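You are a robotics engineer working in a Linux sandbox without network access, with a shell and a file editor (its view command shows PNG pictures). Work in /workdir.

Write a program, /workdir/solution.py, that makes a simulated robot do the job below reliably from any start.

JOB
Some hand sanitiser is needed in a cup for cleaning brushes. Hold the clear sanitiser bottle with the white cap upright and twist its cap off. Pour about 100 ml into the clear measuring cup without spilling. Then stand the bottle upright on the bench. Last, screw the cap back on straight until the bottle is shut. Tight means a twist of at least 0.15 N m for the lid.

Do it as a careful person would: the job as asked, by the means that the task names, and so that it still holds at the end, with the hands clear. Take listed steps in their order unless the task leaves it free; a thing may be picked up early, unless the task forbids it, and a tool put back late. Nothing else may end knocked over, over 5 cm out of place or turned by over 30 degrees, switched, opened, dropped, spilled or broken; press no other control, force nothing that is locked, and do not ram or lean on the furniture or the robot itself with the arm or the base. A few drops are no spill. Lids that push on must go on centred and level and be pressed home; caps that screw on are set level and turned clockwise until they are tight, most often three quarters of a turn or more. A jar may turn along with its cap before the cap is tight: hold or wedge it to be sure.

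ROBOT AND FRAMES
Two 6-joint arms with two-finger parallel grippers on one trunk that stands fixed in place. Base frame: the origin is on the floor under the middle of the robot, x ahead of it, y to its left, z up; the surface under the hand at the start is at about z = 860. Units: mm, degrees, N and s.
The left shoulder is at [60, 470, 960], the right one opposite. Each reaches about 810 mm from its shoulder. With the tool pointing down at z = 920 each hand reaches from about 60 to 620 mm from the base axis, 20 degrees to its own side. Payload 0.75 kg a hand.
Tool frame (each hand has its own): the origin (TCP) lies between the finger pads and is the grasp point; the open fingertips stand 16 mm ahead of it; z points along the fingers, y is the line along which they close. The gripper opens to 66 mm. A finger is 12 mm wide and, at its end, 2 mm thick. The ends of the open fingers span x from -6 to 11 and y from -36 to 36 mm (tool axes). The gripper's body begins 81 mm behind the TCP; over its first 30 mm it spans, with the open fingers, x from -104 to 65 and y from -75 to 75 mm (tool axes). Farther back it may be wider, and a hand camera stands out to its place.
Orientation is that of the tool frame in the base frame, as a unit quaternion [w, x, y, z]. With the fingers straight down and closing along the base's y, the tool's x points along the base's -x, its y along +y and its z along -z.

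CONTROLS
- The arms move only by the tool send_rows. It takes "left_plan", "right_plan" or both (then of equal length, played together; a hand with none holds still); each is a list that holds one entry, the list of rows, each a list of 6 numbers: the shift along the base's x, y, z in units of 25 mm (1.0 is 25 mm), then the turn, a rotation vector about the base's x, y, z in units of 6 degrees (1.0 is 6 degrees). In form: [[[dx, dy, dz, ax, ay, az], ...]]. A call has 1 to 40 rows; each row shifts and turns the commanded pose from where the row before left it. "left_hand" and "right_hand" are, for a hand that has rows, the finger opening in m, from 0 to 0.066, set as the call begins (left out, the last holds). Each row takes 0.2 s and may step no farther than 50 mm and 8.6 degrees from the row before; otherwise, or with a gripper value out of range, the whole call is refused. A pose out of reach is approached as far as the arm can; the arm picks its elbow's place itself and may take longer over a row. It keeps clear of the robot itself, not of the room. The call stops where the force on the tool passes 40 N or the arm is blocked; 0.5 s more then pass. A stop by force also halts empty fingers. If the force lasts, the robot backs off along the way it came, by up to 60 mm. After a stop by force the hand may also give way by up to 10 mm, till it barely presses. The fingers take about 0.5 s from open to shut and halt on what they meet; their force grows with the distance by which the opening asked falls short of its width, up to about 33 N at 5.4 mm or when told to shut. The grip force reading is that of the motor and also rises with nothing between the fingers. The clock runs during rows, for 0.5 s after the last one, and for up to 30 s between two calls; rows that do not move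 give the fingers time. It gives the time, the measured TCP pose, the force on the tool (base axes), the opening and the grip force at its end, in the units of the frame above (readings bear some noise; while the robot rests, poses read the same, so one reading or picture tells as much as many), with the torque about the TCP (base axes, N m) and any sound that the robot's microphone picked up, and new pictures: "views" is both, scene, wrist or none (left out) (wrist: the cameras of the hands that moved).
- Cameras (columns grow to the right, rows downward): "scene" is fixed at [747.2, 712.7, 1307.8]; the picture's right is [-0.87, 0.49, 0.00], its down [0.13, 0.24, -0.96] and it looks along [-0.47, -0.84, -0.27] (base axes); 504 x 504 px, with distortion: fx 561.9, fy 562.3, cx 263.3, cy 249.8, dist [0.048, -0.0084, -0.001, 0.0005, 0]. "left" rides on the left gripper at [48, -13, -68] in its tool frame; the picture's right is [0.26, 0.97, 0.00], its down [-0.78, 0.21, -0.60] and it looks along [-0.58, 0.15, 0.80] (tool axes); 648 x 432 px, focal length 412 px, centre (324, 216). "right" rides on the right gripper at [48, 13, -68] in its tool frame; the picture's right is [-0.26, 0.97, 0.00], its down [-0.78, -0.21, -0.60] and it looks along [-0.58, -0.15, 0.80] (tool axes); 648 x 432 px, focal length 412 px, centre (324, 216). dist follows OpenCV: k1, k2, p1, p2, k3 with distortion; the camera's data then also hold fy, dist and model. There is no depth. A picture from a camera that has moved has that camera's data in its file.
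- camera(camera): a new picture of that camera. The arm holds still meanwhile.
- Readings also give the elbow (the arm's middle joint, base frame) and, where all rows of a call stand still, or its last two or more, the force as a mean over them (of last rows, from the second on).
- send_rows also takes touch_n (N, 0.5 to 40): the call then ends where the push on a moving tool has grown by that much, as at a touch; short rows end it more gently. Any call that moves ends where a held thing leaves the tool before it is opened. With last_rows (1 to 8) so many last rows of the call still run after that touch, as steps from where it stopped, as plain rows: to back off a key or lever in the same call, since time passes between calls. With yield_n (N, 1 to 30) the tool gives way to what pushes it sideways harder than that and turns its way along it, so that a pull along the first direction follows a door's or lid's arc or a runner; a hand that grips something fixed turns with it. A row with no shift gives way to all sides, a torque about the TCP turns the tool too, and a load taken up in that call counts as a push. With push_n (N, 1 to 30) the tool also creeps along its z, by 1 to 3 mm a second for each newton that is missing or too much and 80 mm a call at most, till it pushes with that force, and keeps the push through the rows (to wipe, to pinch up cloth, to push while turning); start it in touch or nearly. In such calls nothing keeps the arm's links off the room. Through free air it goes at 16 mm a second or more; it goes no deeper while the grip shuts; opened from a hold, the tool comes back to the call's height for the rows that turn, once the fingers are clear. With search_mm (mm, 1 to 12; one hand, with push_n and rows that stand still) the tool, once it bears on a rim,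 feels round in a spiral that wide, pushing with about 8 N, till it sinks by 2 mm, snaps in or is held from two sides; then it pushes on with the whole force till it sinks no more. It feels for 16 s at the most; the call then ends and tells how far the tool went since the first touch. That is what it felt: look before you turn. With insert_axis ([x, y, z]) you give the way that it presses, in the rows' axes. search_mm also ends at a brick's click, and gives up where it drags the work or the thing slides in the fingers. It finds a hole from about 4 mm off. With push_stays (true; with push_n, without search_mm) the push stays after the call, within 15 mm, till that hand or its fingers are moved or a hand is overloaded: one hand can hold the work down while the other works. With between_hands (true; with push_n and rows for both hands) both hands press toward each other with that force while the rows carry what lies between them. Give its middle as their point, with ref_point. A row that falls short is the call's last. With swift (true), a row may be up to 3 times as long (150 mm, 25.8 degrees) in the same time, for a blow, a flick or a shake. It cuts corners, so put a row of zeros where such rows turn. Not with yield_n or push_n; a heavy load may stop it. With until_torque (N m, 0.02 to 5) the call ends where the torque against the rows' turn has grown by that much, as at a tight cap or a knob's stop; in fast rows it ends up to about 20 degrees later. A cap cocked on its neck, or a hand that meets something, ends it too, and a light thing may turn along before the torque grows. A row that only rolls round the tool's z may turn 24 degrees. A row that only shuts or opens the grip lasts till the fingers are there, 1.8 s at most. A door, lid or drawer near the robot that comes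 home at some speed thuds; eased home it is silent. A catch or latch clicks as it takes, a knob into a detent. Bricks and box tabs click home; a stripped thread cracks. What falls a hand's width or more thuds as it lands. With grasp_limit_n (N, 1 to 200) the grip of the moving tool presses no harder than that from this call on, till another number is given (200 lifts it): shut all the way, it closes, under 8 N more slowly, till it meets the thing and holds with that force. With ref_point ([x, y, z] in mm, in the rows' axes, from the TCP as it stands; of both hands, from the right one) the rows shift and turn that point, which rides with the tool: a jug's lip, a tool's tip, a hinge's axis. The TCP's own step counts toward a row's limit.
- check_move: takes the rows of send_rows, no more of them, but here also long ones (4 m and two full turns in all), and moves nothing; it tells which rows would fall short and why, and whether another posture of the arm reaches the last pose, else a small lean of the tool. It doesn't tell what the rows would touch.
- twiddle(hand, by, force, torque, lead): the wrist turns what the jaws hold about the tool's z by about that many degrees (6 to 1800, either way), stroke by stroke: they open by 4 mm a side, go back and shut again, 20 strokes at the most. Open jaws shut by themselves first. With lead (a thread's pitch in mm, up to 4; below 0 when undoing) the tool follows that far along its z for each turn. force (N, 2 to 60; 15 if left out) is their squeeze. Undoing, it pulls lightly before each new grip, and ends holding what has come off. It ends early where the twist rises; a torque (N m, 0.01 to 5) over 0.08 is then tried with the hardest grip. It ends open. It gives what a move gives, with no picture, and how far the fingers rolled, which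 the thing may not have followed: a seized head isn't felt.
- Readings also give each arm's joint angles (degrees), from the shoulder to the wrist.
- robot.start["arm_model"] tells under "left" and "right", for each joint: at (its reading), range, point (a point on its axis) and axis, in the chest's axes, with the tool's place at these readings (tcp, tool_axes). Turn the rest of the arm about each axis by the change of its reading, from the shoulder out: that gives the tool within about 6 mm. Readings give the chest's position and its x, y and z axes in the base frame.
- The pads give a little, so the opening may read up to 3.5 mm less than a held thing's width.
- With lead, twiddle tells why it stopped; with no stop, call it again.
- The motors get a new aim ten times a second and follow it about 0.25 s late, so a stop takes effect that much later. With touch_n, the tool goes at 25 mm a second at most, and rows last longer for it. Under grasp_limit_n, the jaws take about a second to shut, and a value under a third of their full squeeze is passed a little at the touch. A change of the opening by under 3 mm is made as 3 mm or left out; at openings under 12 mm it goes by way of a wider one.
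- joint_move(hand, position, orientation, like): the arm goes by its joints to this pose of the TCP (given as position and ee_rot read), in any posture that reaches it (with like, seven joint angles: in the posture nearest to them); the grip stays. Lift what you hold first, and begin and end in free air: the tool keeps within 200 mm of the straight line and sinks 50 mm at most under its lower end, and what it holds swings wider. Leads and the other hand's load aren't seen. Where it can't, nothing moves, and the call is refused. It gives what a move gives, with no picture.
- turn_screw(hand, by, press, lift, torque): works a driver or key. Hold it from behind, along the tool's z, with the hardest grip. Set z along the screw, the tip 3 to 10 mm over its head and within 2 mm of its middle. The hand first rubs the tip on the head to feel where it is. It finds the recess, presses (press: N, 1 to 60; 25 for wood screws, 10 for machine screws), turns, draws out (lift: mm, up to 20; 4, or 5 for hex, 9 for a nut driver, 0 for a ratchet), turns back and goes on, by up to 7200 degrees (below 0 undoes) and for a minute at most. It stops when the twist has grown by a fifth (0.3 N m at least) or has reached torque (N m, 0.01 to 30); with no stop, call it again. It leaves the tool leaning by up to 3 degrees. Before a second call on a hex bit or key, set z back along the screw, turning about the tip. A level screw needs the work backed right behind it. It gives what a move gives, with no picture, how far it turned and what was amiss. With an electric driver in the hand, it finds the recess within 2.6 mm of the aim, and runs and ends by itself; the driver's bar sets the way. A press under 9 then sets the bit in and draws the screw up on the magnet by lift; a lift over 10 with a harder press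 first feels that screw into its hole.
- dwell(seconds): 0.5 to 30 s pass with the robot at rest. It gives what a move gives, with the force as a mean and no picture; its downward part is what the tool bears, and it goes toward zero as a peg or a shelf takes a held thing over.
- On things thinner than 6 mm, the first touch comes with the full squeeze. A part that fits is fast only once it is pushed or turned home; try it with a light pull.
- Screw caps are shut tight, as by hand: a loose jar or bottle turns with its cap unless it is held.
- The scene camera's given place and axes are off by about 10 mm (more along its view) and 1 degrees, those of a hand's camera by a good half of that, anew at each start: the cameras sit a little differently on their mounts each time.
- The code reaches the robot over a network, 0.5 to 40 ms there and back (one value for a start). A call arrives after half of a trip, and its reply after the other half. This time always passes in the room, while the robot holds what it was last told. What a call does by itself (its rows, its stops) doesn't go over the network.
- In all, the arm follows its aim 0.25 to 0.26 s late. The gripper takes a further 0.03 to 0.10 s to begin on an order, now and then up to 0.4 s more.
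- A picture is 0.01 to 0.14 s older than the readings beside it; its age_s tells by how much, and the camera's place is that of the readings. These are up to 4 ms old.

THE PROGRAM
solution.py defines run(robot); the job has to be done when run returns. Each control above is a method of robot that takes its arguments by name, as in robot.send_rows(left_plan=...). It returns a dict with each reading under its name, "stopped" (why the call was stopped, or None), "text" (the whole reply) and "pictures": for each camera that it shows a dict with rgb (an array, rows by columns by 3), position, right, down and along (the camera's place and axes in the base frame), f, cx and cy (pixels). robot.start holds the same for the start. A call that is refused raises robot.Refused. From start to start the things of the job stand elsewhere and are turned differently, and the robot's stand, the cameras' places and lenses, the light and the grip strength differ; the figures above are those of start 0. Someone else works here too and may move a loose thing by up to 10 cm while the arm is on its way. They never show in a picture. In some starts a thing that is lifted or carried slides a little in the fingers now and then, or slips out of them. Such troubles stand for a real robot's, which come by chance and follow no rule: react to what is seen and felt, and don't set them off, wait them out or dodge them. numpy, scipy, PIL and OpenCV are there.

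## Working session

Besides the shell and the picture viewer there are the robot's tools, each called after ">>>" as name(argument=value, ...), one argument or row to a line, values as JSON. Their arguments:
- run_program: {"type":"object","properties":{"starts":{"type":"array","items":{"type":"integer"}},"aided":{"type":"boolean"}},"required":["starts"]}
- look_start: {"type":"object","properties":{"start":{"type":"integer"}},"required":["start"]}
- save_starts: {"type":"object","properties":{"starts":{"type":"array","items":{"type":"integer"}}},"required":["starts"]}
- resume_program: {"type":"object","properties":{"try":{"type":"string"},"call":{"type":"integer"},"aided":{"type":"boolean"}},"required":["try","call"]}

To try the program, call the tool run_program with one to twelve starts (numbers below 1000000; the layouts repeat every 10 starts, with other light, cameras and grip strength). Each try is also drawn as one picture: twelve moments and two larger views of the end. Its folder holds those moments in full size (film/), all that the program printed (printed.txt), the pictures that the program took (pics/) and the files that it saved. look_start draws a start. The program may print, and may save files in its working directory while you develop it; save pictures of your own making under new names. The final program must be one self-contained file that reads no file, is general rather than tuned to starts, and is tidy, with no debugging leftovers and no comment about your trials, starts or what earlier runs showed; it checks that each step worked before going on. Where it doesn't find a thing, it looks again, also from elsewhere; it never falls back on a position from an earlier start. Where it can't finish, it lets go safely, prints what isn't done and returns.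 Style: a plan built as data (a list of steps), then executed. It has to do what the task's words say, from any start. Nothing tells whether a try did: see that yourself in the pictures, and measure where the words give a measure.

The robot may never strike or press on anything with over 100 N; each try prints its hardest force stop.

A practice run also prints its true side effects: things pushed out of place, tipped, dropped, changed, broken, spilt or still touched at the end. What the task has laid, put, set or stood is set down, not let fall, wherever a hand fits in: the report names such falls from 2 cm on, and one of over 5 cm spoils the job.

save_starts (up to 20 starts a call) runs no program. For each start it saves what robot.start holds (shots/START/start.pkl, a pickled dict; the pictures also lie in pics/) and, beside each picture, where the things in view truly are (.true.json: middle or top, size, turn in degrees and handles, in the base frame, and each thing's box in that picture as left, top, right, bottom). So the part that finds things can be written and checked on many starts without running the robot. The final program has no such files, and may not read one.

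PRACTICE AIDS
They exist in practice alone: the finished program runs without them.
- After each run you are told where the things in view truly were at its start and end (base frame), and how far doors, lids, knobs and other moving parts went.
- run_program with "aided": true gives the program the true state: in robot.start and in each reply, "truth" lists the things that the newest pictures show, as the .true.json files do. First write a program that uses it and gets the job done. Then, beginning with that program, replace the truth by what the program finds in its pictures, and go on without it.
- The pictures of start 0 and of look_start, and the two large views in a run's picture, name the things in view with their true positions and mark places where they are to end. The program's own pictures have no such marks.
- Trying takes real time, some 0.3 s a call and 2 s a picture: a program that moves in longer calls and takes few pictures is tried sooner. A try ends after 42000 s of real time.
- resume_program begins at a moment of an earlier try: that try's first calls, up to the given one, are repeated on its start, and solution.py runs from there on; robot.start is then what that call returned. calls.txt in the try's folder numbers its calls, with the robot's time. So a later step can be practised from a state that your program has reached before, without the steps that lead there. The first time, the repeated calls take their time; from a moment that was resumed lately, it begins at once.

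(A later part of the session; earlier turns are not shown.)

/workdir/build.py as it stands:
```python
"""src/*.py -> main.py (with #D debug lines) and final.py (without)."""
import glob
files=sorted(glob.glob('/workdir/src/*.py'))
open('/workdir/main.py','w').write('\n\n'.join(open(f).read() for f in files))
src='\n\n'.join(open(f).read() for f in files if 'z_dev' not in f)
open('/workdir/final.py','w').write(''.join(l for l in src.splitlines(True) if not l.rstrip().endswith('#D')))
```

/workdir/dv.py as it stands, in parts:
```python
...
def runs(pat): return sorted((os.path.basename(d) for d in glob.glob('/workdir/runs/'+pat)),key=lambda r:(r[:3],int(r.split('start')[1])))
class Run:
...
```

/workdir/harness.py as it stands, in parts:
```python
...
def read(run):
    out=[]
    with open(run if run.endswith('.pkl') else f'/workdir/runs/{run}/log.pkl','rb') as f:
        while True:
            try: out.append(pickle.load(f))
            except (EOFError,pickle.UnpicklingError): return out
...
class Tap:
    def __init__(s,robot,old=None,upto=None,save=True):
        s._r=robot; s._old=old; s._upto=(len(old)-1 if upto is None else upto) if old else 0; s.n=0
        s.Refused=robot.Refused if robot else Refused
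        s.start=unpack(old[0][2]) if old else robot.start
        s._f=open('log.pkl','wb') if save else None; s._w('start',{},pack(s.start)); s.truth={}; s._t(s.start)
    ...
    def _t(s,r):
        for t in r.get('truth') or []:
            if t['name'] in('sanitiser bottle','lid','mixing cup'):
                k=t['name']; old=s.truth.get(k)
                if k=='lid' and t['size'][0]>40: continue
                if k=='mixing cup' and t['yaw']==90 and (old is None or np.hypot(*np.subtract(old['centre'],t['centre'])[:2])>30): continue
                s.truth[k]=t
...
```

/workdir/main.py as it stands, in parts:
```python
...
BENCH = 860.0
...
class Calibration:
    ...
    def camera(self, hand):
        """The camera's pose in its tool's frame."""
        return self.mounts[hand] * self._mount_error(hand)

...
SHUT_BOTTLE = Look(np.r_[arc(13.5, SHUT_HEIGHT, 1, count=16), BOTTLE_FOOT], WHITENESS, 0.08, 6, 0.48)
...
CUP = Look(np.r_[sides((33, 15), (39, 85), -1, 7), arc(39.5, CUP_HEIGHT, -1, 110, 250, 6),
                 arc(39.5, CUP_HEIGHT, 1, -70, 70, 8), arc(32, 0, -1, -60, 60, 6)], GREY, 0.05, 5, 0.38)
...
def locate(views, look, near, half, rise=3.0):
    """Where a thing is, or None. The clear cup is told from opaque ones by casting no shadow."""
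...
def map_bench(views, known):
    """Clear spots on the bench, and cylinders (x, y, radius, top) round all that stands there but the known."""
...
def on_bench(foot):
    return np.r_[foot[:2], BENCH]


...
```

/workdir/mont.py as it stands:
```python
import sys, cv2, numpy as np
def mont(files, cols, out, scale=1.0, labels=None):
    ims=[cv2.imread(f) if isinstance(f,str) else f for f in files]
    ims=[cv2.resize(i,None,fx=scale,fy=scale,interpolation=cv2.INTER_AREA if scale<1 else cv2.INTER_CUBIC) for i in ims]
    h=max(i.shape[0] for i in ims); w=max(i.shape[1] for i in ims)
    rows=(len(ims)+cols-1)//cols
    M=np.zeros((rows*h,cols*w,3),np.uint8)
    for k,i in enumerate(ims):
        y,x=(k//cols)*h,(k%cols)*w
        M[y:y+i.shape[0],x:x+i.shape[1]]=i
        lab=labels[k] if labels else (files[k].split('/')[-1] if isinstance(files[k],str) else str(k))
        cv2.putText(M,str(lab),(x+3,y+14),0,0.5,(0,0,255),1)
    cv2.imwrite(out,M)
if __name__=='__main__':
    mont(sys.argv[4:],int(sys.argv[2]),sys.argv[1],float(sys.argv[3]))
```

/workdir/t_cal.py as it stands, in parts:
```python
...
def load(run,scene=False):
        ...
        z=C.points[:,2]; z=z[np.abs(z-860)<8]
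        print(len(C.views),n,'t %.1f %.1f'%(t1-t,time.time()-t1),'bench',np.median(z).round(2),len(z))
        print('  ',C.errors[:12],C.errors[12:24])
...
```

```bash
cd /workdir && cat src/f_plan.py
```

```text
# ---------------------------------------------------------------- choosing hands, headings and places

GRIP_HEIGHT = 100.0  # of the holding hand's TCP over the bottle's foot
CAP_GRIP = 3.0  # of the other hand's TCP over the cap's top
STAND_OFF = 90.0
LOW_CARRY, HIGH_CARRY = 35.0, 135.0
CAP_LIFT = 58.0  # from the shut cap to where the neck's ring shows beyond it
WOUND_UP = 160.0  # roll of the tool at either end of a stroke on the cap

# Pitch of the tool and distance of its camera, the best first.
WATCHING = ((68, 270), (60, 300), (68, 340), (56, 380), (50, 450))
SEEKING = ((78, 340), (68, 400), (58, 480))

# Tilt of the bottle, and how far its lip then is before the cup's middle and over the cup's rim.
POUR_PATH = np.array([[0, 85, 118], [30, 35, 98], [50, 15, 68], [70, 12, 44], [85, 12, 32], [105, 10, 27]], float)

# Balls (x, y, z, radius in the tool's frame) that cover a hand, and the bottle in it.
HAND_BALLS = np.array(
    [[0, s * y, z, r] for s in (-1, 1) for y, z, r in ((35, 8, 9), (40, -18, 14), (50, -48, 20), (53, -78, 22))]
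    + [[46, 0, -78, 30]]
    + [[x, y, z, 33] for x in (-72, -20, 33) for y in (-45, 0, 45) for z in (-112, -155)], float)
BOTTLE_BALLS = np.array([[x, 0, 0, BOTTLE_RADIUS] for x in (80, 45, 10, -25)], float)


def arm_balls(hand, q, laden=False):
    points, _, tool = chain(hand, q)
    local = np.r_[HAND_BALLS, BOTTLE_BALLS] if laden else HAND_BALLS
    links = np.r_[np.linspace(points[1], points[2], 4), np.linspace(points[2], points[3], 5)[1:]]
    return np.r_[np.c_[tool.to_world(local[:, :3]), local[:, 3]], np.c_[links, np.full(len(links), 48.0)]]


def way_of(hand, poses):
    """Joint angles along a way of tool poses, or None where the arm cannot follow it smoothly."""
    way = []
    for pose in poses:
        q = joints_for(hand, pose, way[-1] if way else None)
        if joint_room(q) < 6 or q[2] < 28 or abs(q[4]) < 14 or way and np.abs(q - way[-1]).max() > 50:
            return None
        way.append(q)
    return way


def balls_along(hand, poses, laden=False):
    way = way_of(hand, poses)
    return None if way is None else np.concatenate([arm_balls(hand, q, laden) for q in way])


def room_to_things(balls, things):
    """Least distance from balls to upright cylinders (x, y, radius, top) and to the bench."""
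    if balls is None:
        return -np.inf
    things = np.reshape(things, (-1, 4))
    beside = np.linalg.norm(balls[:, None, :2] - things[:, :2], axis=2) - things[:, 2]
    above = balls[:, None, 2] - things[:, 3]
    distance = np.hypot(np.maximum(beside, 0), np.maximum(above, 0)) - balls[:, 3:]
    return distance.min(initial=1e3)


def room_between(a, b):
    if a is None or b is None:
        return -np.inf
    return (spatial.distance.cdist(a[:, :3], b[:, :3]) - a[:, 3:] - b[:, 3]).min()


def cramped(room, enough=40.0):
    """Cost of having only so much room."""
    return np.inf if room < 6 else max(0.0, enough - room) ** 2 / 20


def bottle_at(foot):
    return [foot[0], foot[1], BOTTLE_RADIUS, BENCH + SHUT_HEIGHT]


def cup_at(foot):
    return [foot[0], foot[1], CUP_RADIUS, BENCH + CUP_HEIGHT]


def cap_at(top):
    return [top[0], top[1], CAP_RADIUS, top[2]]


def radial(hand, point):
    return heading_of(point - SHOULDER[hand])


def holding(foot, heading):
    """The level tool round a standing bottle."""
    return Pose(foot + UP * GRIP_HEIGHT, tool_axes(heading, 0))


def over_cap(hand, top, roll=0.0):
    """The tool straight down on a cap whose top is there."""
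    return Pose(top, tool_axes(radial(hand, top), 90, roll)) * Pose([-1, 0, -CAP_GRIP])


def raised(pose, z):
    return pose.shifted(UP * max(0, z - pose.p[2]))


def approach(grip):
    """From above and behind to a standing bottle."""
    behind = grip.shifted(-grip.R[:, 2] * STAND_OFF)
    return [behind.shifted(UP * 160), behind, grip]


def carry(hand, start, end, things):
    """The cheaper of the low and the high way between two poses with the bottle, and its cost."""
    options = []
    for height, extra in ((LOW_CARRY, 0), (HIGH_CARRY, 60)):
        way = [start] + [raised(pose, BENCH + GRIP_HEIGHT + height) for pose in (start, end)] + [end]
        balls = balls_along(hand, [start] + densify(way, 40, 12), laden=True)
        options.append((cramped(room_to_things(balls, things)) + extra + np.linalg.norm(end.p - start.p) / 40, way[1:]))
    return min(options, key=lambda option: option[0])


def pouring(cup, heading, side, tilt, in_hand=None):
    """The tool's pose that tips the bottle to one side of its heading, with the lip over the cup."""
    in_hand = in_hand or holding(np.zeros(3), 0).inverse()
    forwards = toward(heading + 90 * side)
    before, over = (np.interp(tilt, POUR_PATH[:, 0], POUR_PATH[:, k]) for k in (1, 2))
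    tipped = turn(np.cross(UP, forwards) * tilt)
    level = tool_axes(heading, 0)
    R = tipped @ align(level @ in_hand.R[:, 2], UP) @ level
    mouth = cup - forwards * before + UP * (CUP_HEIGHT + over) - tipped @ forwards * MOUTH_RADIUS
    return Pose(mouth - R @ in_hand.to_world(UP * BOTTLE_HEIGHT), R)


def pour_way(cup, heading, side):
    return [pouring(cup, heading, side, tilt) for tilt in range(0, 106, 15)]


def strain(hand, pose):
    """Cost of a stretched arm or an awkward wrist."""
    q = joints_for(hand, pose)
    return 0.002 * q[3] ** 2 + 0.02 * max(0, 55 - q[2]) ** 2 + 0.05 * max(0, 30 - abs(q[4])) ** 2


def best(options, count=1):
    """The cheapest of (cost, ...) tuples, those that cannot be done left out."""
    return sorted((option for option in options if np.isfinite(option[0])), key=lambda option: option[0])[:count]


def grip_options(hand, foot, things):
    for heading in radial(hand, foot) + np.arange(-48, 49, 8):
        way = approach(holding(foot, heading))
        cost = cramped(room_to_things(balls_along(hand, way[:1] + densify(way, 45)), things))
        if np.isfinite(cost):
            yield cost + strain(hand, way[-1]), heading


def pour_options(hand, cup, things):
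    for heading in radial(hand, cup) + np.arange(-48, 49, 8):
        for side in (-1, 1):
            way = pour_way(cup, heading, side)
            cost = cramped(room_to_things(balls_along(hand, way, laden=True), things))
            if np.isfinite(cost):
                yield cost + strain(hand, way[0]) + strain(hand, way[-2]), heading, side


def spot_options(hand, things, spots):
    """Places where this hand can hold the bottle while the other one reaches the cap from above."""
    for spot in spots:
        top = over_cap(OTHER[hand], spot + UP * SHUT_HEIGHT)
        above = balls_along(OTHER[hand], [top.shifted(UP * (CAP_LIFT + 25)), top])
        cost = cramped(room_to_things(above, things)) + cramped(room_to_things(np.array([[*spot, 40]]), things))
        if np.isfinite(cost):
            for own, heading in best(grip_options(hand, spot, things)):
                yield cost + own + strain(OTHER[hand], top), spot, heading


def choose_hands(bottle, cup, others, spots):
    """Which hand takes the bottle and along what heading, and where and how it holds it for the other."""
    things, plans = [cup_at(cup), *others], []
    for hand in SIDE:
        grips, pours = best(grip_options(hand, bottle, things), 3), best(pour_options(hand, cup, others), 6)
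        for spot_cost, spot, heading in best(spot_options(hand, things, [bottle, *spots]), 8) if grips and pours else []:
            held = holding(spot, heading)
            fetch = best((cost + carry(hand, holding(bottle, h), held, things)[0], h) for cost, h in grips)
            pour = best((cost + carry(hand, held, pouring(cup, h, s, 0), things)[0],) for cost, h, s in pours)
            if fetch and pour:
                plans.append((spot_cost + fetch[0][0] + pour[0][0], hand, fetch[0][1], spot, heading))
    if not best(plans):
        raise Trouble("neither hand has a clear way to the bottle and the cup")
    return best(plans)[0][1:]


def lookouts(hand, camera, target, ranges, things, busy):
    """Poses, at the given (pitch, distance), from which a camera sees the target past the busy other arm."""
    for heading in radial(hand, target) + np.arange(-60, 61, 15):
        for rank, (pitch, distance) in enumerate(ranges):
            R = tool_axes(heading, pitch)
            pose = Pose(target - R @ camera.to_world(UP * distance), R)
            balls = balls_along(hand, [pose.shifted(UP * 50), pose])
            sight = np.c_[np.linspace(pose.to_world(camera.p), target - UP * 20, 10), np.full(10, 20.0)]
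            cost = cramped(room_to_things(balls, things)) + cramped(room_between(balls, busy), 60)
            cost += cramped(room_between(sight, busy), 30) + cramped(room_to_things(sight[:6], things), 20)
            if np.isfinite(cost):
                yield cost + strain(hand, pose) + 8 * rank, pose


def choose_pour(hand, camera, start, cup, others):
    """Heading and side to pour from, and the pose from which the other hand, with that camera, watches."""
    things, options = [cup_at(cup), *others], []
    for cost, heading, side in best(pour_options(hand, cup, others), 10):
        carry_cost, way = carry(hand, start, pouring(cup, heading, side, 0), things)
        if np.isfinite(carry_cost):
            poses = [start] + densify([start, *way], 100, 30) + pour_way(cup, heading, side)[2::2]
            busy = np.concatenate([balls_along(hand, [pose], laden=True) for pose in poses])
            for watch_cost, watch in best(lookouts(OTHER[hand], camera, cup + UP * 45, WATCHING, things, busy)):
                options.append((cost + carry_cost + watch_cost, heading, side, watch))
    if not best(options):
        raise Trouble("there is no clear way to pour into the cup and watch it")
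    return best(options)[0][1:]


def cap_ways(hand, top, things, busy):
    """Poses on a cap on the bench whose top is there, with the hand rolled this way or that."""
    for roll in np.linspace(-WOUND_UP, WOUND_UP, 9):
        pose = over_cap(hand, top, roll)
        balls = balls_along(hand, [pose.shifted(UP * z) for z in (230, 150, 100, 50, 0)])
        cost = cramped(room_to_things(balls, things)) + cramped(room_between(balls, busy), 60)
        if np.isfinite(cost):
            yield cost + strain(hand, pose) + (roll + WOUND_UP) / 20, pose


def choose_cap_place(hand, bottle, cup, spots, things, busy):
    """The pose in which to lay the cap down: near the bottle, and out of its way to the cup."""
    track, options = np.linspace(bottle, cup, 12), []
    for spot in sorted(spots, key=lambda spot: np.linalg.norm(spot - bottle) + np.linalg.norm(spot - SHOULDER[hand])):
        cost = cramped(np.linalg.norm(track - spot, axis=1).min() - 80, 70) + np.linalg.norm(spot - bottle) / 10
        if np.isfinite(cost) and len(options) < 30:
            options += [(cost + own, pose) for own, pose in best(cap_ways(hand, spot + UP * CAP_HEIGHT, things, busy))]
    if not best(options):
        raise Trouble("there is no room to lay the cap down")
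    return best(options)[0][1]


def by_joints(hand, start, end, step):
    """Joint angles on the way, at most step apart, as a swing goes; None if either end is out of reach."""
    a, b = joints_for(hand, start), joints_for(hand, end)
    if min(joint_room(a), joint_room(b)) < 3:
        return None
    return np.linspace(a, b, math.ceil(np.abs(b - a).max() / step + 1e-6) + 1)


def choose_flight(hand, start, end, things, busy):
    """The poses, at or above both ends, between which an empty hand can swing clear of everything."""
    options = []
    for heights in grid([BENCH + 240, BENCH + 240, 0], [140, 140, 0], 70)[:, :2]:
        a, b = raised(start, heights[0]), raised(end, heights[1])
        way = by_joints(hand, a, b, 12)
        if way is not None and min(way[0, 2], way[-1, 2]) > 24:
            balls = np.concatenate([arm_balls(hand, q) for q in way])
            room = min(room_to_things(balls, things), room_between(balls, busy), balls[:, 2].min() - BENCH - 40)
            options.append((cramped(room, 70) + (a.p[2] + b.p[2]) / 10, a, b))
    if not best(options):
        raise Trouble("the %s arm has no clear way" % hand)
    return best(options)[0][1:]
```

```bash
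cd /workdir && cat src/g_steps.py src/h_run.py
```

```text
# ---------------------------------------------------------------- the steps

# Poses (x, y, z, heading, pitch, roll) of the right hand; the left hand mirrors them.
SURVEY = np.array([(350, -430, 1190, 90, 90, -5), (360, -340, 1170, -15, 70, -80), (210, -320, 1210, -5, 85, -80),
                   (310, -350, 1180, 75, 35, 90), (280, -200, 1210, 50, 85, 70), (240, -160, 1180, 65, 70, 70)], float)
ELSEWHERE = np.array([25, -20, 0, -8, -4, 12], float)  # added to them for each further survey
PARKED = (280, -330, 1190, 35, 90, 0)
MOVED = 15.0  # a thing found farther than this from its place has been moved
FIRST_TILT, LAST_TILT = 66.0, 104.0


def mirrored(hand, stop):
    x, y, z, heading, pitch, roll = stop
    return Pose([x, y * SIDE[hand], z], tool_axes(heading * SIDE[hand], pitch, roll * SIDE[hand]))


class Job:
    """What is known and what has been chosen so far."""

    def __init__(self, robot):
        self.rig = Rig(robot)
        self.surveys = 0
        self.bottle = self.cup = None  # their feet
        self.cap = None  # its top, while it lies on the bench
        self.capped = True
        self.shut = None  # height of the shut cap's top, as the helper sees it
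        self.spots, self.others = [], []
        self.holder = self.helper = None  # the hands for the bottle and for the cap
        self.spot = self.heading = None  # where and how the bottle is held for the helper
        self.in_hand = None  # the bottle's foot in the holder's tool
        self.pour_heading = self.pour_side = None
        self.empty = None  # the helper's view of the empty cup
        self.poured = 0.0

    def clutter(self):
        """All that stands on the bench but the bottle and the cup."""
        others = [o for o in self.others if min(math.dist(o[:2], p[:2]) for p in (self.bottle, self.cup)) > 45]
        return others if self.cap is None else [cap_at(self.cap), *others]

    def things(self):
        """All that the bottle has to keep clear of."""
        return [cup_at(self.cup), *self.clutter()]

    def everything(self):
        return self.things() if self.holds_bottle() else [bottle_at(self.bottle), *self.things()]

    def other_arm(self, hand):
        other = OTHER[hand]
        return arm_balls(other, self.rig.joints(other), laden=other == self.holder and self.holds_bottle())

    def holds_bottle(self):
        return self.holder is not None and 42 < self.rig.gap(self.holder) < 60

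    def holds_cap(self):
        return self.helper is not None and 21 < self.rig.gap(self.helper) < 31

    def pouring(self, tilt):
        return pouring(self.cup, self.pour_heading, self.pour_side, tilt, self.in_hand)

    def tilt(self):
        return angle_between((self.rig.pose(self.holder) * self.in_hand).R[:, 2], UP)

    def see_grip(self):
        """Look how the bottle sits in the fingers now."""
        if not self.holds_bottle():
            raise Trouble("the bottle has slipped out")
        self.in_hand = bottle_in_hand(self.rig.look(self.holder), self.rig.pose(self.holder)) or self.in_hand

    def travel(self, hand, pose):
        """Take an empty hand to a pose, over everything on the bench."""
        start = self.rig.pose(hand)
        up, over = choose_flight(hand, start, pose, self.everything(), self.other_arm(hand))
        if up.p[2] > start.p[2] + 5:
            self.rig.go(hand, up)
        self.rig.swing(hand, over)
        self.rig.go(hand, pose, rest=2)

    def seek(self, hand, look, near, height):
        """Look for a thing, with its middle at that height, from one side after another."""
        target = np.r_[near[:2], BENCH + height]
        options = best(lookouts(hand, self.rig.calibration.camera(hand), target, SEEKING, self.everything(),
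                                self.other_arm(hand)), 27)
        views = []
        while options and len(views) < 4:
            pose = options[0][1]
            options = [option for option in options if np.linalg.norm(option[1].p - pose.p) > 90]
            self.travel(hand, pose)
            views.append(self.rig.look(hand))
            found = locate(views, look, near, 70 + 60 * len(views))
            if found is not None:
                return found
        raise Trouble("it is not to be seen near (%.0f, %.0f)" % (near[0], near[1]))


def on_bench(foot):
    return np.r_[foot[:2], BENCH]


def survey(job):
    rig = job.rig
    first = [rig.view_of(hand, rig.robot.start) for hand in SIDE if not job.surveys and "pictures" in rig.now]
    stops, views = (SURVEY + job.surveys * ELSEWHERE)[::-1 if job.surveys % 2 else 1], first
    job.surveys += 1
    for stop in stops:
        ways = {hand: by_joints(hand, rig.pose(hand), mirrored(hand, stop), 6) for hand in SIDE}
        rig.follow({hand: [forward(hand, q) for q in way[1:]] for hand, way in ways.items()}, 45, 8, rest=4)
        views += [rig.look(hand) for hand in SIDE]
    rig.calibration.add(views)
    if rig.calibration.solve() < 400:
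        raise Trouble("the pictures share too little to calibrate the arms")
    DEBUG('cal', rig.calibration.errors, rig.calibration.lift)  #D
    found = [locate(views, look, np.array([480, 0, BENCH]), (260, 480)) for look in (SHUT_BOTTLE, CUP)]
    for name, foot in zip(("bottle", "cup"), found):
        if foot is None:
            raise Trouble("the %s is not to be seen" % name)
    job.bottle, job.cup = (on_bench(foot) for foot in found)
    job.spots, job.others = map_bench(views, found)


def share_work(job):
    job.holder, _, job.spot, job.heading = choose_hands(job.bottle, job.cup, job.clutter(), job.spots)
    job.helper = OTHER[job.holder]
    DEBUG('hands', job.holder, job.spot, job.heading)  #D
    job.travel(job.helper, mirrored(job.helper, PARKED))


def back_off(job):
    """Open the holder's fingers and take them back and up from the bottle."""
    rig, hand = job.rig, job.holder
    rig.fingers(hand, 66)
    tool = rig.pose(hand)
    if tool.p[2] < BENCH + SHUT_HEIGHT and abs(tool.R[2, 2]) < 0.3:
        inside = STAND_OFF - tool.to_local(job.bottle)[2]
        rig.go(hand, *approach(tool.shifted(tool.R[:, 2] * (STAND_OFF - np.clip(inside, 0, STAND_OFF))))[1::-1], shift=15)


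def close_on_bottle(job, heading):
    rig, hand = job.rig, job.holder
    grip = holding(job.bottle, heading)
    rig.go(hand, grip, shift=10)
    rig.settle(hand, grip, beside=2, height=4, tries=3)
    rig.fingers(hand, 0)
    job.in_hand = rig.pose(hand).inverse() * Pose(job.bottle, about_z(heading))
    job.see_grip()


def take_bottle(job):
    rig, hand = job.rig, job.holder
    back_off(job)
    before = job.bottle
    job.bottle = on_bench(job.seek(hand, SHUT_BOTTLE if job.capped else OPEN_BOTTLE, job.bottle, 110))
    if job.capped and np.linalg.norm(job.bottle - before) > MOVED:
        job.travel(hand, mirrored(hand, PARKED))
        share_work(job)
        hand = job.holder
    grips = best((cost + 0.05 * abs(heading - radial(hand, job.bottle) - job.heading + radial(hand, job.spot)), heading)
                 for cost, heading in grip_options(hand, job.bottle, job.things()))
    if not grips:
        raise Trouble("there is no clear way to the bottle")
    heading = grips[0][1]
    job.travel(hand, approach(holding(job.bottle, heading))[0])
    for distance in (STAND_OFF, 55):
        rig.go(hand, holding(job.bottle - toward(heading) * distance, heading), shift=20, rest=2)
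        seen = locate([rig.look(hand)], CAP_FROM_BELOW if job.capped else RING_FROM_BELOW, job.bottle, 110)
        if seen is None or np.linalg.norm(seen - job.bottle) > MOVED:
            raise Trouble("the bottle is not where it was")
        job.bottle = on_bench(seen)
    close_on_bottle(job, heading)


def carry_bottle(job, end):
    """Carry the upright bottle till it is over, or at, a pose."""
    rig, hand = job.rig, job.holder
    cost, (up, over, _) = carry(hand, rig.pose(hand), end, job.things())
    if not np.isfinite(cost):
        raise Trouble("there is no clear way to carry the bottle")
    rig.go(hand, up, shift=12)
    job.see_grip()
    slid = max(0.0, np.linalg.norm(job.in_hand.p) - GRIP_HEIGHT)
    rig.go(hand, *[pose.shifted(UP * slid) for pose in (up, over)], shift=20, rest=1)
    job.see_grip()


def set_bottle_down(job, foot):
    """Lower the bottle, truly upright, onto the bench and open the fingers."""
    rig, hand = job.rig, job.holder
    bottle = rig.pose(hand) * job.in_hand
    above = Pose(foot + UP * 14, align(bottle.R[:, 2], UP) @ bottle.R) * job.in_hand.inverse()
    rig.go(hand, above, shift=12)
    rig.settle(hand, above, beside=3, height=8, tilt=1, tries=3)
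    job.see_grip()
    for _ in range(3):
        height = (rig.pose(hand) * job.in_hand).p[2] - BENCH
        if rig.press(hand, -max(height, 0) - 15) > -height - 8 and (rig.pose(hand) * job.in_hand).p[2] < BENCH + 8:
            job.bottle = on_bench((rig.pose(hand) * job.in_hand).p)
            rig.fingers(hand, 66)
            return
    raise Trouble("the bottle does not come down on the bench")


def stand_bottle(job):
    rig, hand = job.rig, job.holder
    if np.linalg.norm((rig.pose(hand) * job.in_hand).p - job.spot) < 8:
        return
    carry_bottle(job, holding(job.spot, job.heading))
    set_bottle_down(job, job.spot)
    seen = locate([rig.look(hand)], RING_FROM_BELOW, job.bottle, 16)
    if seen is None:
        raise Trouble("the bottle is not seen standing between the fingers")
    job.bottle = on_bench(seen)
    close_on_bottle(job, job.heading)


def close_on_cap(job, pose):
    """From a little above a pose on the cap, centre the helper on it and grip it. Returns where its top was."""
    rig, hand = job.rig, job.helper
    top = locate([rig.look(hand)], CAP_TOP, pose.p - UP * CAP_GRIP, 110)
    if top is None or math.dist(top[:2], pose.p[:2]) > MOVED:
        raise Trouble("the cap is not where it was")
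    pose = Pose(top, pose.R) * Pose([-1, 0, -CAP_GRIP])
    rig.go(hand, pose.shifted(UP * 20), pose, shift=7)
    rig.settle(hand, pose, beside=1.2, height=1.8, tries=4)
    rig.fingers(hand, 0)
    if not job.holds_cap():
        rig.fingers(hand, 66)
        raise Trouble("the fingers have missed the cap")
    return top


def twist_cap_off(job):
    rig, hand = job.rig, job.helper
    rig.fingers(hand, 66)
    pose = over_cap(hand, job.bottle + UP * SHUT_HEIGHT, WOUND_UP)
    job.travel(hand, pose.shifted(UP * 35))
    top = close_on_cap(job, pose)
    job.shut = job.shut or top[2]
    for _ in range(4):
        rig.roll(hand, -WOUND_UP, 10, rise=4)
        bottle = rig.pose(job.holder).p[2]
        rise = rig.press(hand, 12)
        if rise - (rig.pose(job.holder).p[2] - bottle) > 8:
            break
        rig.press(hand, -rise - 3, force=2)
        rig.fingers(hand, 48)
        rig.roll(hand, WOUND_UP, 22)
        rig.fingers(hand, 0)
    else:
        raise Trouble("the cap does not come off")
    rig.go(hand, raised(rig.pose(hand), job.shut + CAP_GRIP + CAP_LIFT), shift=10, rest=2)
    view = rig.look(hand)
    if locate([view], RING_FROM_ABOVE, job.bottle, 25) is None or not cap_in_hand(view, rig.pose(hand)):
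        raise Trouble("the cap is not seen to have left the neck")
    job.capped = False


def lay_cap_down(job):
    rig, hand = job.rig, job.helper
    pose = choose_cap_place(hand, job.bottle, job.cup, job.spots, job.everything(), job.other_arm(hand))
    job.cap = pose.p - UP * CAP_GRIP
    rig.go(hand, raised(pose, rig.pose(hand).p[2]), pose.shifted(UP * 25), rest=1)
    held = cap_in_hand(rig.look(hand), rig.pose(hand))
    if not held:
        raise Trouble("the cap has slipped out")
    level = rig.pose(hand).turned(align((rig.pose(hand) * held).R[:, 2], UP), (rig.pose(hand) * held).p)
    rig.settle(hand, level, beside=4, height=8, tilt=2, tries=2)
    rig.press(hand, BENCH - (rig.pose(hand) * held).p[2])
    job.cap = (rig.pose(hand) * held).p
    if job.cap[2] > BENCH + CAP_HEIGHT + 8:
        raise Trouble("the cap does not come down on the bench")
    rig.fingers(hand, 66)
    rig.go(hand, rig.pose(hand).shifted(UP * 60), shift=15, rest=2)
    seen = locate([rig.look(hand)], CAP_TOP, job.cap, 110)
    job.cap = job.cap if seen is None else seen


def see_cup(job):
    """The helper's view of the cup, which has to stand where it stood."""
    view = job.rig.look(job.helper)
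    seen = locate([view], CUP, job.cup, 8)
    if seen is None or np.linalg.norm(seen - job.cup) > MOVED:
        raise Trouble("the cup is not where it was")
    return view, seen


def watch_cup(job):
    rig, hand = job.rig, job.helper
    for _ in range(3):
        job.pour_heading, job.pour_side, pose = choose_pour(
            job.holder, rig.calibration.camera(hand), rig.pose(job.holder), job.cup, job.clutter())
        DEBUG('pour', job.pour_heading, job.pour_side, pose.p, pose.R[:, 2] * 100)  #D
        job.travel(hand, pose)
        before, seen = job.cup, locate([rig.look(hand)], CUP, job.cup, 130)
        job.cup = on_bench(job.seek(hand, CUP, job.cup, 50) if seen is None else seen)
        if seen is not None and np.linalg.norm(job.cup - before) < MOVED:
            return
    raise Trouble("the cup cannot be kept in view")


def tip(job, tilt, pace=5.0, **options):
    """Tip the bottle, with its lip over the cup, from where it is to another tilt."""
    tilts = np.linspace(job.tilt(), tilt, math.ceil(abs(tilt - job.tilt()) / pace + 1e-6) + 1)[1:]
    job.rig.go(job.holder, *[job.pouring(t) for t in tilts], rotation=pace + 1, **options)


def dose(job, cup, tilt):
    """Tip further, slowly, till the cup is about to hold its dose; then stop the flow and read the still cup."""
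    rig, rate, blind = job.rig, 0.0, 0
    time, seen = rig.now["t"], job.poured > 0
    while job.poured + 0.8 * rate < DOSE - 3 and tilt < LAST_TILT and blind < 3:
        wanted = 9.0 if job.poured < 0.7 * DOSE else 5.0
        tilt += np.clip(0.5 + 0.1 * (wanted - rate), -0.5, 0.8 if seen else 1.3)
        rig.go(job.holder, job.pouring(tilt), rest=1)
        reading = read_cup(rig.look(job.helper), job.empty, cup, job.poured - 10)
        blind = blind + 1 if reading is None and seen else 0
        if reading is not None:
            rate = max(0.0, 0.4 * rate + 0.6 * (reading - job.poured) / (rig.now["t"] - time))
            job.poured, time, seen = reading, rig.now["t"], True
        DEBUG('dose %.1f %.1f' % (tilt, job.tilt()), reading, '%.1f' % rate, (rig.pose(job.holder) * job.in_hand).to_world([0, 0, 178]) - cup)  #D
    tip(job, tilt - 12, pace=4, rest=8)
    reading = read_cup(rig.look(job.helper), job.empty, cup, job.poured - 20)
    DEBUG('still', reading)  #D
    if reading is None:
        raise Trouble("the level in the cup cannot be read")
    job.poured = reading
    return tilt


def pour(job):
    rig = job.rig
    carry_bottle(job, job.pouring(0))
    see_cup(job)
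    tip(job, 55)
    job.see_grip()
    tip(job, FIRST_TILT, pace=3)
    rig.settle(job.holder, job.pouring(FIRST_TILT), beside=3, height=4, tilt=1, tries=2)
    view, cup = see_cup(job)
    job.empty, tilt = view if job.poured == 0 else job.empty, FIRST_TILT
    for _ in range(6):
        tilt = dose(job, cup, tilt) - 2
        if job.poured > DOSE - 8 or tilt > LAST_TILT - 3:
            break
        tip(job, tilt, pace=2.5)
    right_bottle(job)


def right_bottle(job):
    if job.holds_bottle() and job.tilt() > 15:
        tip(job, 0, rest=1)


def pick_cap_up(job):
    rig, hand = job.rig, job.helper
    rig.fingers(hand, 66)
    for height in (120, 35):
        ways = best(cap_ways(hand, job.cap, [t for t in job.everything() if t != cap_at(job.cap)], job.other_arm(hand)))
        if not ways:
            raise Trouble("there is no clear way to the cap")
        pose = ways[0][1]
        if height > 100:
            job.travel(hand, pose.shifted(UP * height))
            seen = locate([rig.look(hand)], CAP_TOP, job.cap, 130)
            job.cap = job.seek(hand, CAP_TOP, job.cap, CAP_HEIGHT) if seen is None else seen
        elif np.abs(rig.pose(hand).step_to(pose.shifted(UP * 120))).max() < MOVED:
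            rig.go(hand, pose.shifted(UP * height), rest=2)
        else:
            job.travel(hand, pose.shifted(UP * height))
    close_on_cap(job, pose)
    rig.go(hand, raised(rig.pose(hand), job.shut + CAP_GRIP + CAP_LIFT), shift=20)


def take_cap(job):
    (twist_cap_off if job.capped else pick_cap_up)(job)


def set_cap_on(job):
    rig, hand = job.rig, job.helper
    foot = job.bottle + UP * (job.shut - BENCH - SHUT_HEIGHT)
    over = over_cap(hand, foot + UP * (SHUT_HEIGHT + CAP_LIFT), -WOUND_UP)
    rig.go(hand, raised(rig.pose(hand), over.p[2]))
    rig.roll(hand, -WOUND_UP, 12)
    rig.go(hand, over, shift=20)
    rig.settle(hand, over, beside=3, height=4, tries=2)
    view = rig.look(hand)
    foot, held = locate([view], RING_FROM_ABOVE, foot, 25, rise=1), cap_in_hand(view, rig.pose(hand))
    if foot is None or not held:
        raise Trouble("the neck and the cap are not both to be seen")
    cap = rig.pose(hand) * held
    ready = Pose(foot + UP * (BOTTLE_HEIGHT + CAP_HEIGHT + 5), align(cap.R[:, 2], UP) @ cap.R) * held.inverse()
    rig.go(hand, ready, shift=8)
    rig.settle(hand, ready, beside=0.7, height=3, tries=8)
    for options in ({}, {"search_mm": 5}):
        rig.press(hand, -24, **options)
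        DEBUG('seat', (rig.pose(hand) * held).p - foot - UP * SHUT_HEIGHT)  #D
        if (rig.pose(hand) * held).p[2] < job.shut + 8.5:
            job.cap, job.capped = None, True
            return
    raise Trouble("the cap does not sink onto the neck")


def screw_cap_on(job):
    rig, hand = job.rig, job.helper
    set_cap_on(job)
    resisted = 0
    for _ in range(8):
        if rig.joints(hand)[5] > WOUND_UP - 35:
            rig.fingers(hand, 48)
            rig.roll(hand, -WOUND_UP, 22)
            rig.fingers(hand, 0)
        before = rig.joints(hand)[5]
        stopped = rig.roll(hand, WOUND_UP, 8, until_torque=0.22, push_n=2)["stopped"] or ""
        resisted = ("torque" in stopped) * (1 + resisted * (rig.joints(hand)[5] - before < 30))
        DEBUG('screw', before, rig.joints(hand)[5], rig.pose(hand).p, rig.now[hand + '_wrist_torque'], rig.now[job.holder + '_wrist_torque'])  #D
        if resisted == 2:
            break
    rig.fingers(hand, 66)
    rig.go(hand, raised(rig.pose(hand), job.shut + CAP_GRIP + 35), shift=10, rest=2)
    top = locate([rig.look(hand)], CAP_TOP, np.r_[job.bottle[:2], job.shut], 25, rise=10)
    if resisted < 2 or top is None or top[2] > job.shut + 2.5:
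        raise Trouble("the cap is not shut tight")


def withdraw(job):
    back_off(job)
    job.travel(job.helper, mirrored(job.helper, PARKED))


def put_bottle_down(job):
    right_bottle(job)
    if job.holds_bottle() and (job.rig.pose(job.holder) * job.in_hand).p[2] > BENCH + 8:
        carry_bottle(job, holding(job.spot, job.heading))
        set_bottle_down(job, job.spot)


def put_cap_down(job):
    if job.holds_cap() and not job.capped:
        lay_cap_down(job)
    job.rig.fingers(job.helper, 66)
    job.rig.go(job.helper, raised(job.rig.pose(job.helper), BENCH + SHUT_HEIGHT + 40))
# ---------------------------------------------------------------- the plan

# A step is tried so many times. Before each try, whatever it needs and does not have is remedied.
Step = collections.namedtuple("Step", "name action needs tries")
Need = collections.namedtuple("Need", "met remedies")

BOTTLE_HELD = Need(Job.holds_bottle, (take_bottle,))
BOTTLE_STEADIED = Need(Job.holds_bottle, (take_bottle, stand_bottle))
CAP_HELD = Need(Job.holds_cap, (take_cap,))

PLAN = [
    Step("find the bottle and the cup", survey, (), 3),
    Step("share the work between the hands", share_work, (), 2),
    Step("take the bottle", take_bottle, (), 4),
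    Step("stand the bottle where both hands reach it", stand_bottle, (BOTTLE_HELD,), 4),
    Step("twist the cap off", twist_cap_off, (BOTTLE_STEADIED,), 3),
    Step("lay the cap down", lay_cap_down, (CAP_HELD,), 3),
    Step("bring the cup into view", watch_cup, (BOTTLE_STEADIED,), 2),
    Step("pour %.0f ml" % DOSE, pour, (BOTTLE_STEADIED,), 3),
    Step("stand the bottle on the bench", stand_bottle, (BOTTLE_HELD,), 4),
    Step("screw the cap on", screw_cap_on, (BOTTLE_STEADIED, CAP_HELD), 5),
    Step("take the hands away", withdraw, (), 2),
]
LETTING_GO = [put_bottle_down, put_cap_down, withdraw]


def attempt(job, step):
    """Whether the step has worked within its tries."""
    for _ in range(step.tries):
        DEBUG('STEP', step.name)  #D
        try:
            for need in step.needs:
                for remedy in () if need.met(job) else need.remedies:
                    remedy(job)
            step.action(job)
            return True
        except Trouble as trouble:
            print("Trying to %s: %s." % (step.name, trouble))
    return False


def run(robot):
    job = Job(robot)
    for k, step in enumerate(PLAN):
        if not attempt(job, step):
            for action in LETTING_GO if job.holder else ():
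                attempt(job, Step("let go safely", action, (), 2))
            print("Not done: %s." % "; ".join(left.name for left in PLAN[k:]))
            return
    print("Done: the cup reads %.0f ml, and the bottle stands shut." % job.poured)
```

```bash
cd /workdir && cat dv.py && cat lg.py && nproc && free -g && du -sh runs && df -h /workdir
```

```text
"""dev: load a run's log, calibrate from its survey, give calibrated Views."""
import harness,pickle,os,glob
from main import *
from mont import mont
np.set_printoptions(precision=1,suppress=True,linewidth=200)
def runs(pat): return sorted((os.path.basename(d) for d in glob.glob('/workdir/runs/'+pat)),key=lambda r:(r[:3],int(r.split('start')[1])))
class Run:
    def __init__(s,run,ncal=18):
        s.name=run; s.L=harness.read(run); s.rig=Rig(type('R',(),{'start':harness.unpack(s.L[0][2])})); s.nows=[]; now=None; s.T=[]; tap=harness.Tap.__new__(harness.Tap); tap.__dict__['truth']={}
        for name,kw,r in s.L:
            if 'left_position' in r: now=r
            s.nows.append(now); tap._t(r); s.T.append(dict(tap.truth))
        f=f'/workdir/runs/{run}/cal.pkl'; C=s.cal=s.rig.calibration
        s.survey=[s.view(n,c) for n in range(ncal+1) for c in s.L[n][2].get('pictures',{}) if c!='scene']
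        if os.path.exists(f):
            C.errors,C.free,C.lift,st,s.good=pickle.load(open(f,'rb'))
            for v,k in zip(s.survey,st): v.stray=k; v.free=C.free[v.hand]; C.place(v)
        else:
            C.add(s.survey); s.good=C.solve(); pickle.dump((C.errors,C.free,C.lift,[v.stray for v in s.survey],s.good),open(f,'wb'))
    def at(s,n): s.rig.now=s.nows[n]; return s.rig
    def cams(s,cam): return [n for n,(_,_,r) in enumerate(s.L) if cam in r.get('pictures',{})]
    def tags(s,tag): return [int(l.split()[0]) for l in open(f'/workdir/runs/{s.name}/out.txt') if l[0].isdigit() and l.split(' ',1)[1].startswith(tag+' ')]
    def last(s,n,cam): return max(k for k in s.cams(cam) if k<=n)
    def view(s,n,c=None):
        P=harness.unpack(s.L[n][2])['pictures']; c=c or list(P)[0]; rig=s.at(n)
        if c=='scene': return View(c,P[c],None)
        v=View(c,P[c],rig.joints(c)); v.free=rig.calibration.free.get(c,v.free); rig.calibration.place(v); return v
    def foot(s,n,k='mixing cup'): return np.r_[s.T[n][k]['centre'][:2],860.]
def crop(v,centre,w,h,out=3.0,img=None):
    """Upright virtual view centred on a point: w x h mm at `out` px per mm."""
    d=centre-v.pose.p; z=unit(d); x=unit(np.cross(z,UP)); y=np.cross(z,x)
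    gx,gy=np.meshgrid((np.arange(int(w*out))-w*out/2)/out,(np.arange(int(h*out))-h*out/2)/out)
    p=v.project(centre+gx[...,None]*x+gy[...,None]*y).astype(np.float32)
    return cv2.remap(v.rgb if img is None else img,p[...,0],p[...,1],cv2.INTER_CUBIC)[:,:,::-1].copy()
def seen(v,p,m=0):
    x,y=v.project(p); return m<=x<648-m and m<=y<432-m and v.free[int(y),int(x)]>0
def out(ims,cols,labels=None,scale=1.0): mont(ims,cols,'view/a.png',scale,labels)
def drawn(v,outline,centre,at,w,h,o=3.0,axis=UP,img=None):
    """crop with an outline's points drawn."""
    im=crop(v,at,w,h,o,img); pts=trace(v,outline,centre,axis)[0][0]
    z=unit(at-v.pose.p); x=unit(np.cross(z,UP)); y=np.cross(z,x); d=pts-v.pose.p; d=d/(d@z)[:,None]*np.linalg.norm(at-v.pose.p)
    for a,b in zip(d@x,d@y): cv2.circle(im,(int((a+w/2)*o*16),int((b+h/2)*o*16)),12,(0,0,255),-1,cv2.LINE_AA,4)
    return im
import sys,harness,cv2,numpy as np
from mont import mont
def pics(run):
    return [(n,c,p) for n,(name,kw,r) in enumerate(harness.read(run)) for c,p in r.get('pictures',{}).items()]
def img(p): return cv2.imdecode(p['rgb'],1)[:,:,::-1].copy()
if __name__=='__main__':
    run,cols,scale=sys.argv[1],int(sys.argv[2]),float(sys.argv[3]); P=pics(run)
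    if len(sys.argv)==4: print(' '.join(f'{n}{c[0]}' for n,c,p in P))
    else:
        want=[int(x) for x in sys.argv[4:]]; P=[x for w in want for x in P if x[0]==w]
        mont([img(p) for n,c,p in P],cols,'view/a.png',scale,[f'{n}{c[0]}' for n,c,p in P])
2
               total        used        free      shared  buff/cache   available
Mem:               3           0           3           0           0           3
Swap:              0           0           0
1.1G	runs
Filesystem      Size  Used Avail Use% Mounted on
/dev/vda        252G  2.5G   79G   4% /
```

```bash
cd /workdir && python3 - <<'E'
import re
s=open('harness.py').read()
s=s.replace("s._r=robot; s._old=old;","s._r=robot; s.t=0.0; s._old=old;")
s=s.replace("            s._t(r)\n            extra","            s._t(r); s.t=r.get('t',s.t)\n            extra")
open('harness.py','w').write(s)
E
cat > t22.py <<'E'
"""offline: survey -> find -> map -> plan on logged surveys"""
import sys,time
from dv import *
import main
for name in sys.argv[1:] or runs('008_start1?'):
    R=Run(name); t=time.process_time()
    views=R.survey
    found=[locate(views, look, np.array([480, 0, BENCH]), (260, 480)) for look in (SHUT_BOTTLE, CUP)]
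    t1=time.process_time()
    b,c=[on_bench(f) for f in found]
    spots,others=map_bench(views,found); t2=time.process_time()
    others=[o for o in others if min(math.dist(o[:2], p[:2]) for p in (b,c)) > 45]
    pickle.dump((b,c,spots,others,R.cal.camera('left'),R.cal.camera('right')),open(f'runs/{name}/map.pkl','wb'))
    im=np.full((700,1300,3),255,np.uint8); P=lambda p:(int(650-p[1]),int(850-p[0]))
    for s in spots: cv2.circle(im,P(s),3,(0,160,0),-1)
    for o in others: cv2.circle(im,P(o),int(o[2]),(0,0,255),2)
    cv2.circle(im,P(b),28,(255,0,0),2); cv2.circle(im,P(c),40,(255,128,0),2)
    import json
    for f in glob.glob(f'shots/{name.split("start")[1]}/*.true.json')+glob.glob(f'shots/{name.split("start")[1]}/pics/*.true.json'):
        J=json.load(open(f)); J=J if isinstance(J,list) else J.get('things',J)
        for T in J:
            if 'centre' in T and T['centre'][2]>850: 
                cv2.drawMarker(im,P(T['centre']),(0,0,0)); cv2.putText(im,T['name'],P(T['centre']),0,0.6,(0,0,0))
    cv2.imwrite(f'view/map{name[-2:]}.png',im)
    print(name,b,c,len(spots),len(others),'t %.1f %.1f'%(t1-t,t2-t1))
E
python3 build.py && time python3 t22.py && python3 - <<'E'
import cv2,glob
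from mont import mont
mont([cv2.imread(f) for f in sorted(glob.glob('/workdir/view/map1?.png'))],3,'/workdir/view/a.png',0.5,[str(i) for i in range(10)])
E
```

```text
008_start10 [445.2 -12.7 860. ] [373.  219.9 860. ] 491 22 t 3.0 0.1
008_start11 [557.6 -89.  860. ] [566.5  48.2 860. ] 438 21 t 2.9 0.1
008_start12 [ 483.6 -223.5  860. ] [455.6 131.9 860. ] 418 21 t 2.9 0.1
008_start13 [345.  -21.4 860. ] [305.2 259.5 860. ] 445 18 t 2.8 0.1
008_start14 [ 369.1 -108.   860. ] [522.8   0.4 860. ] 433 23 t 3.0 0.1
008_start15 [ 369.1 -102.1  860. ] [395.  159.9 860. ] 445 26 t 3.0 0.1
008_start16 [449.2  -2.2 860. ] [597.9 172.7 860. ] 439 25 t 2.9 0.1
008_start17 [555.6 -95.1 860. ] [447.1 -57.8 860. ] 422 21 t 2.9 0.1
008_start18 [419.6  22.9 860. ] [486.3 218.  860. ] 451 16 t 2.8 0.1
008_start19 [395.5 -98.2 860. ] [436.8 154.9 860. ] 486 20 t 3.0 0.1
real	0m32.769s
user	0m31.150s
sys	0m1.515s
```

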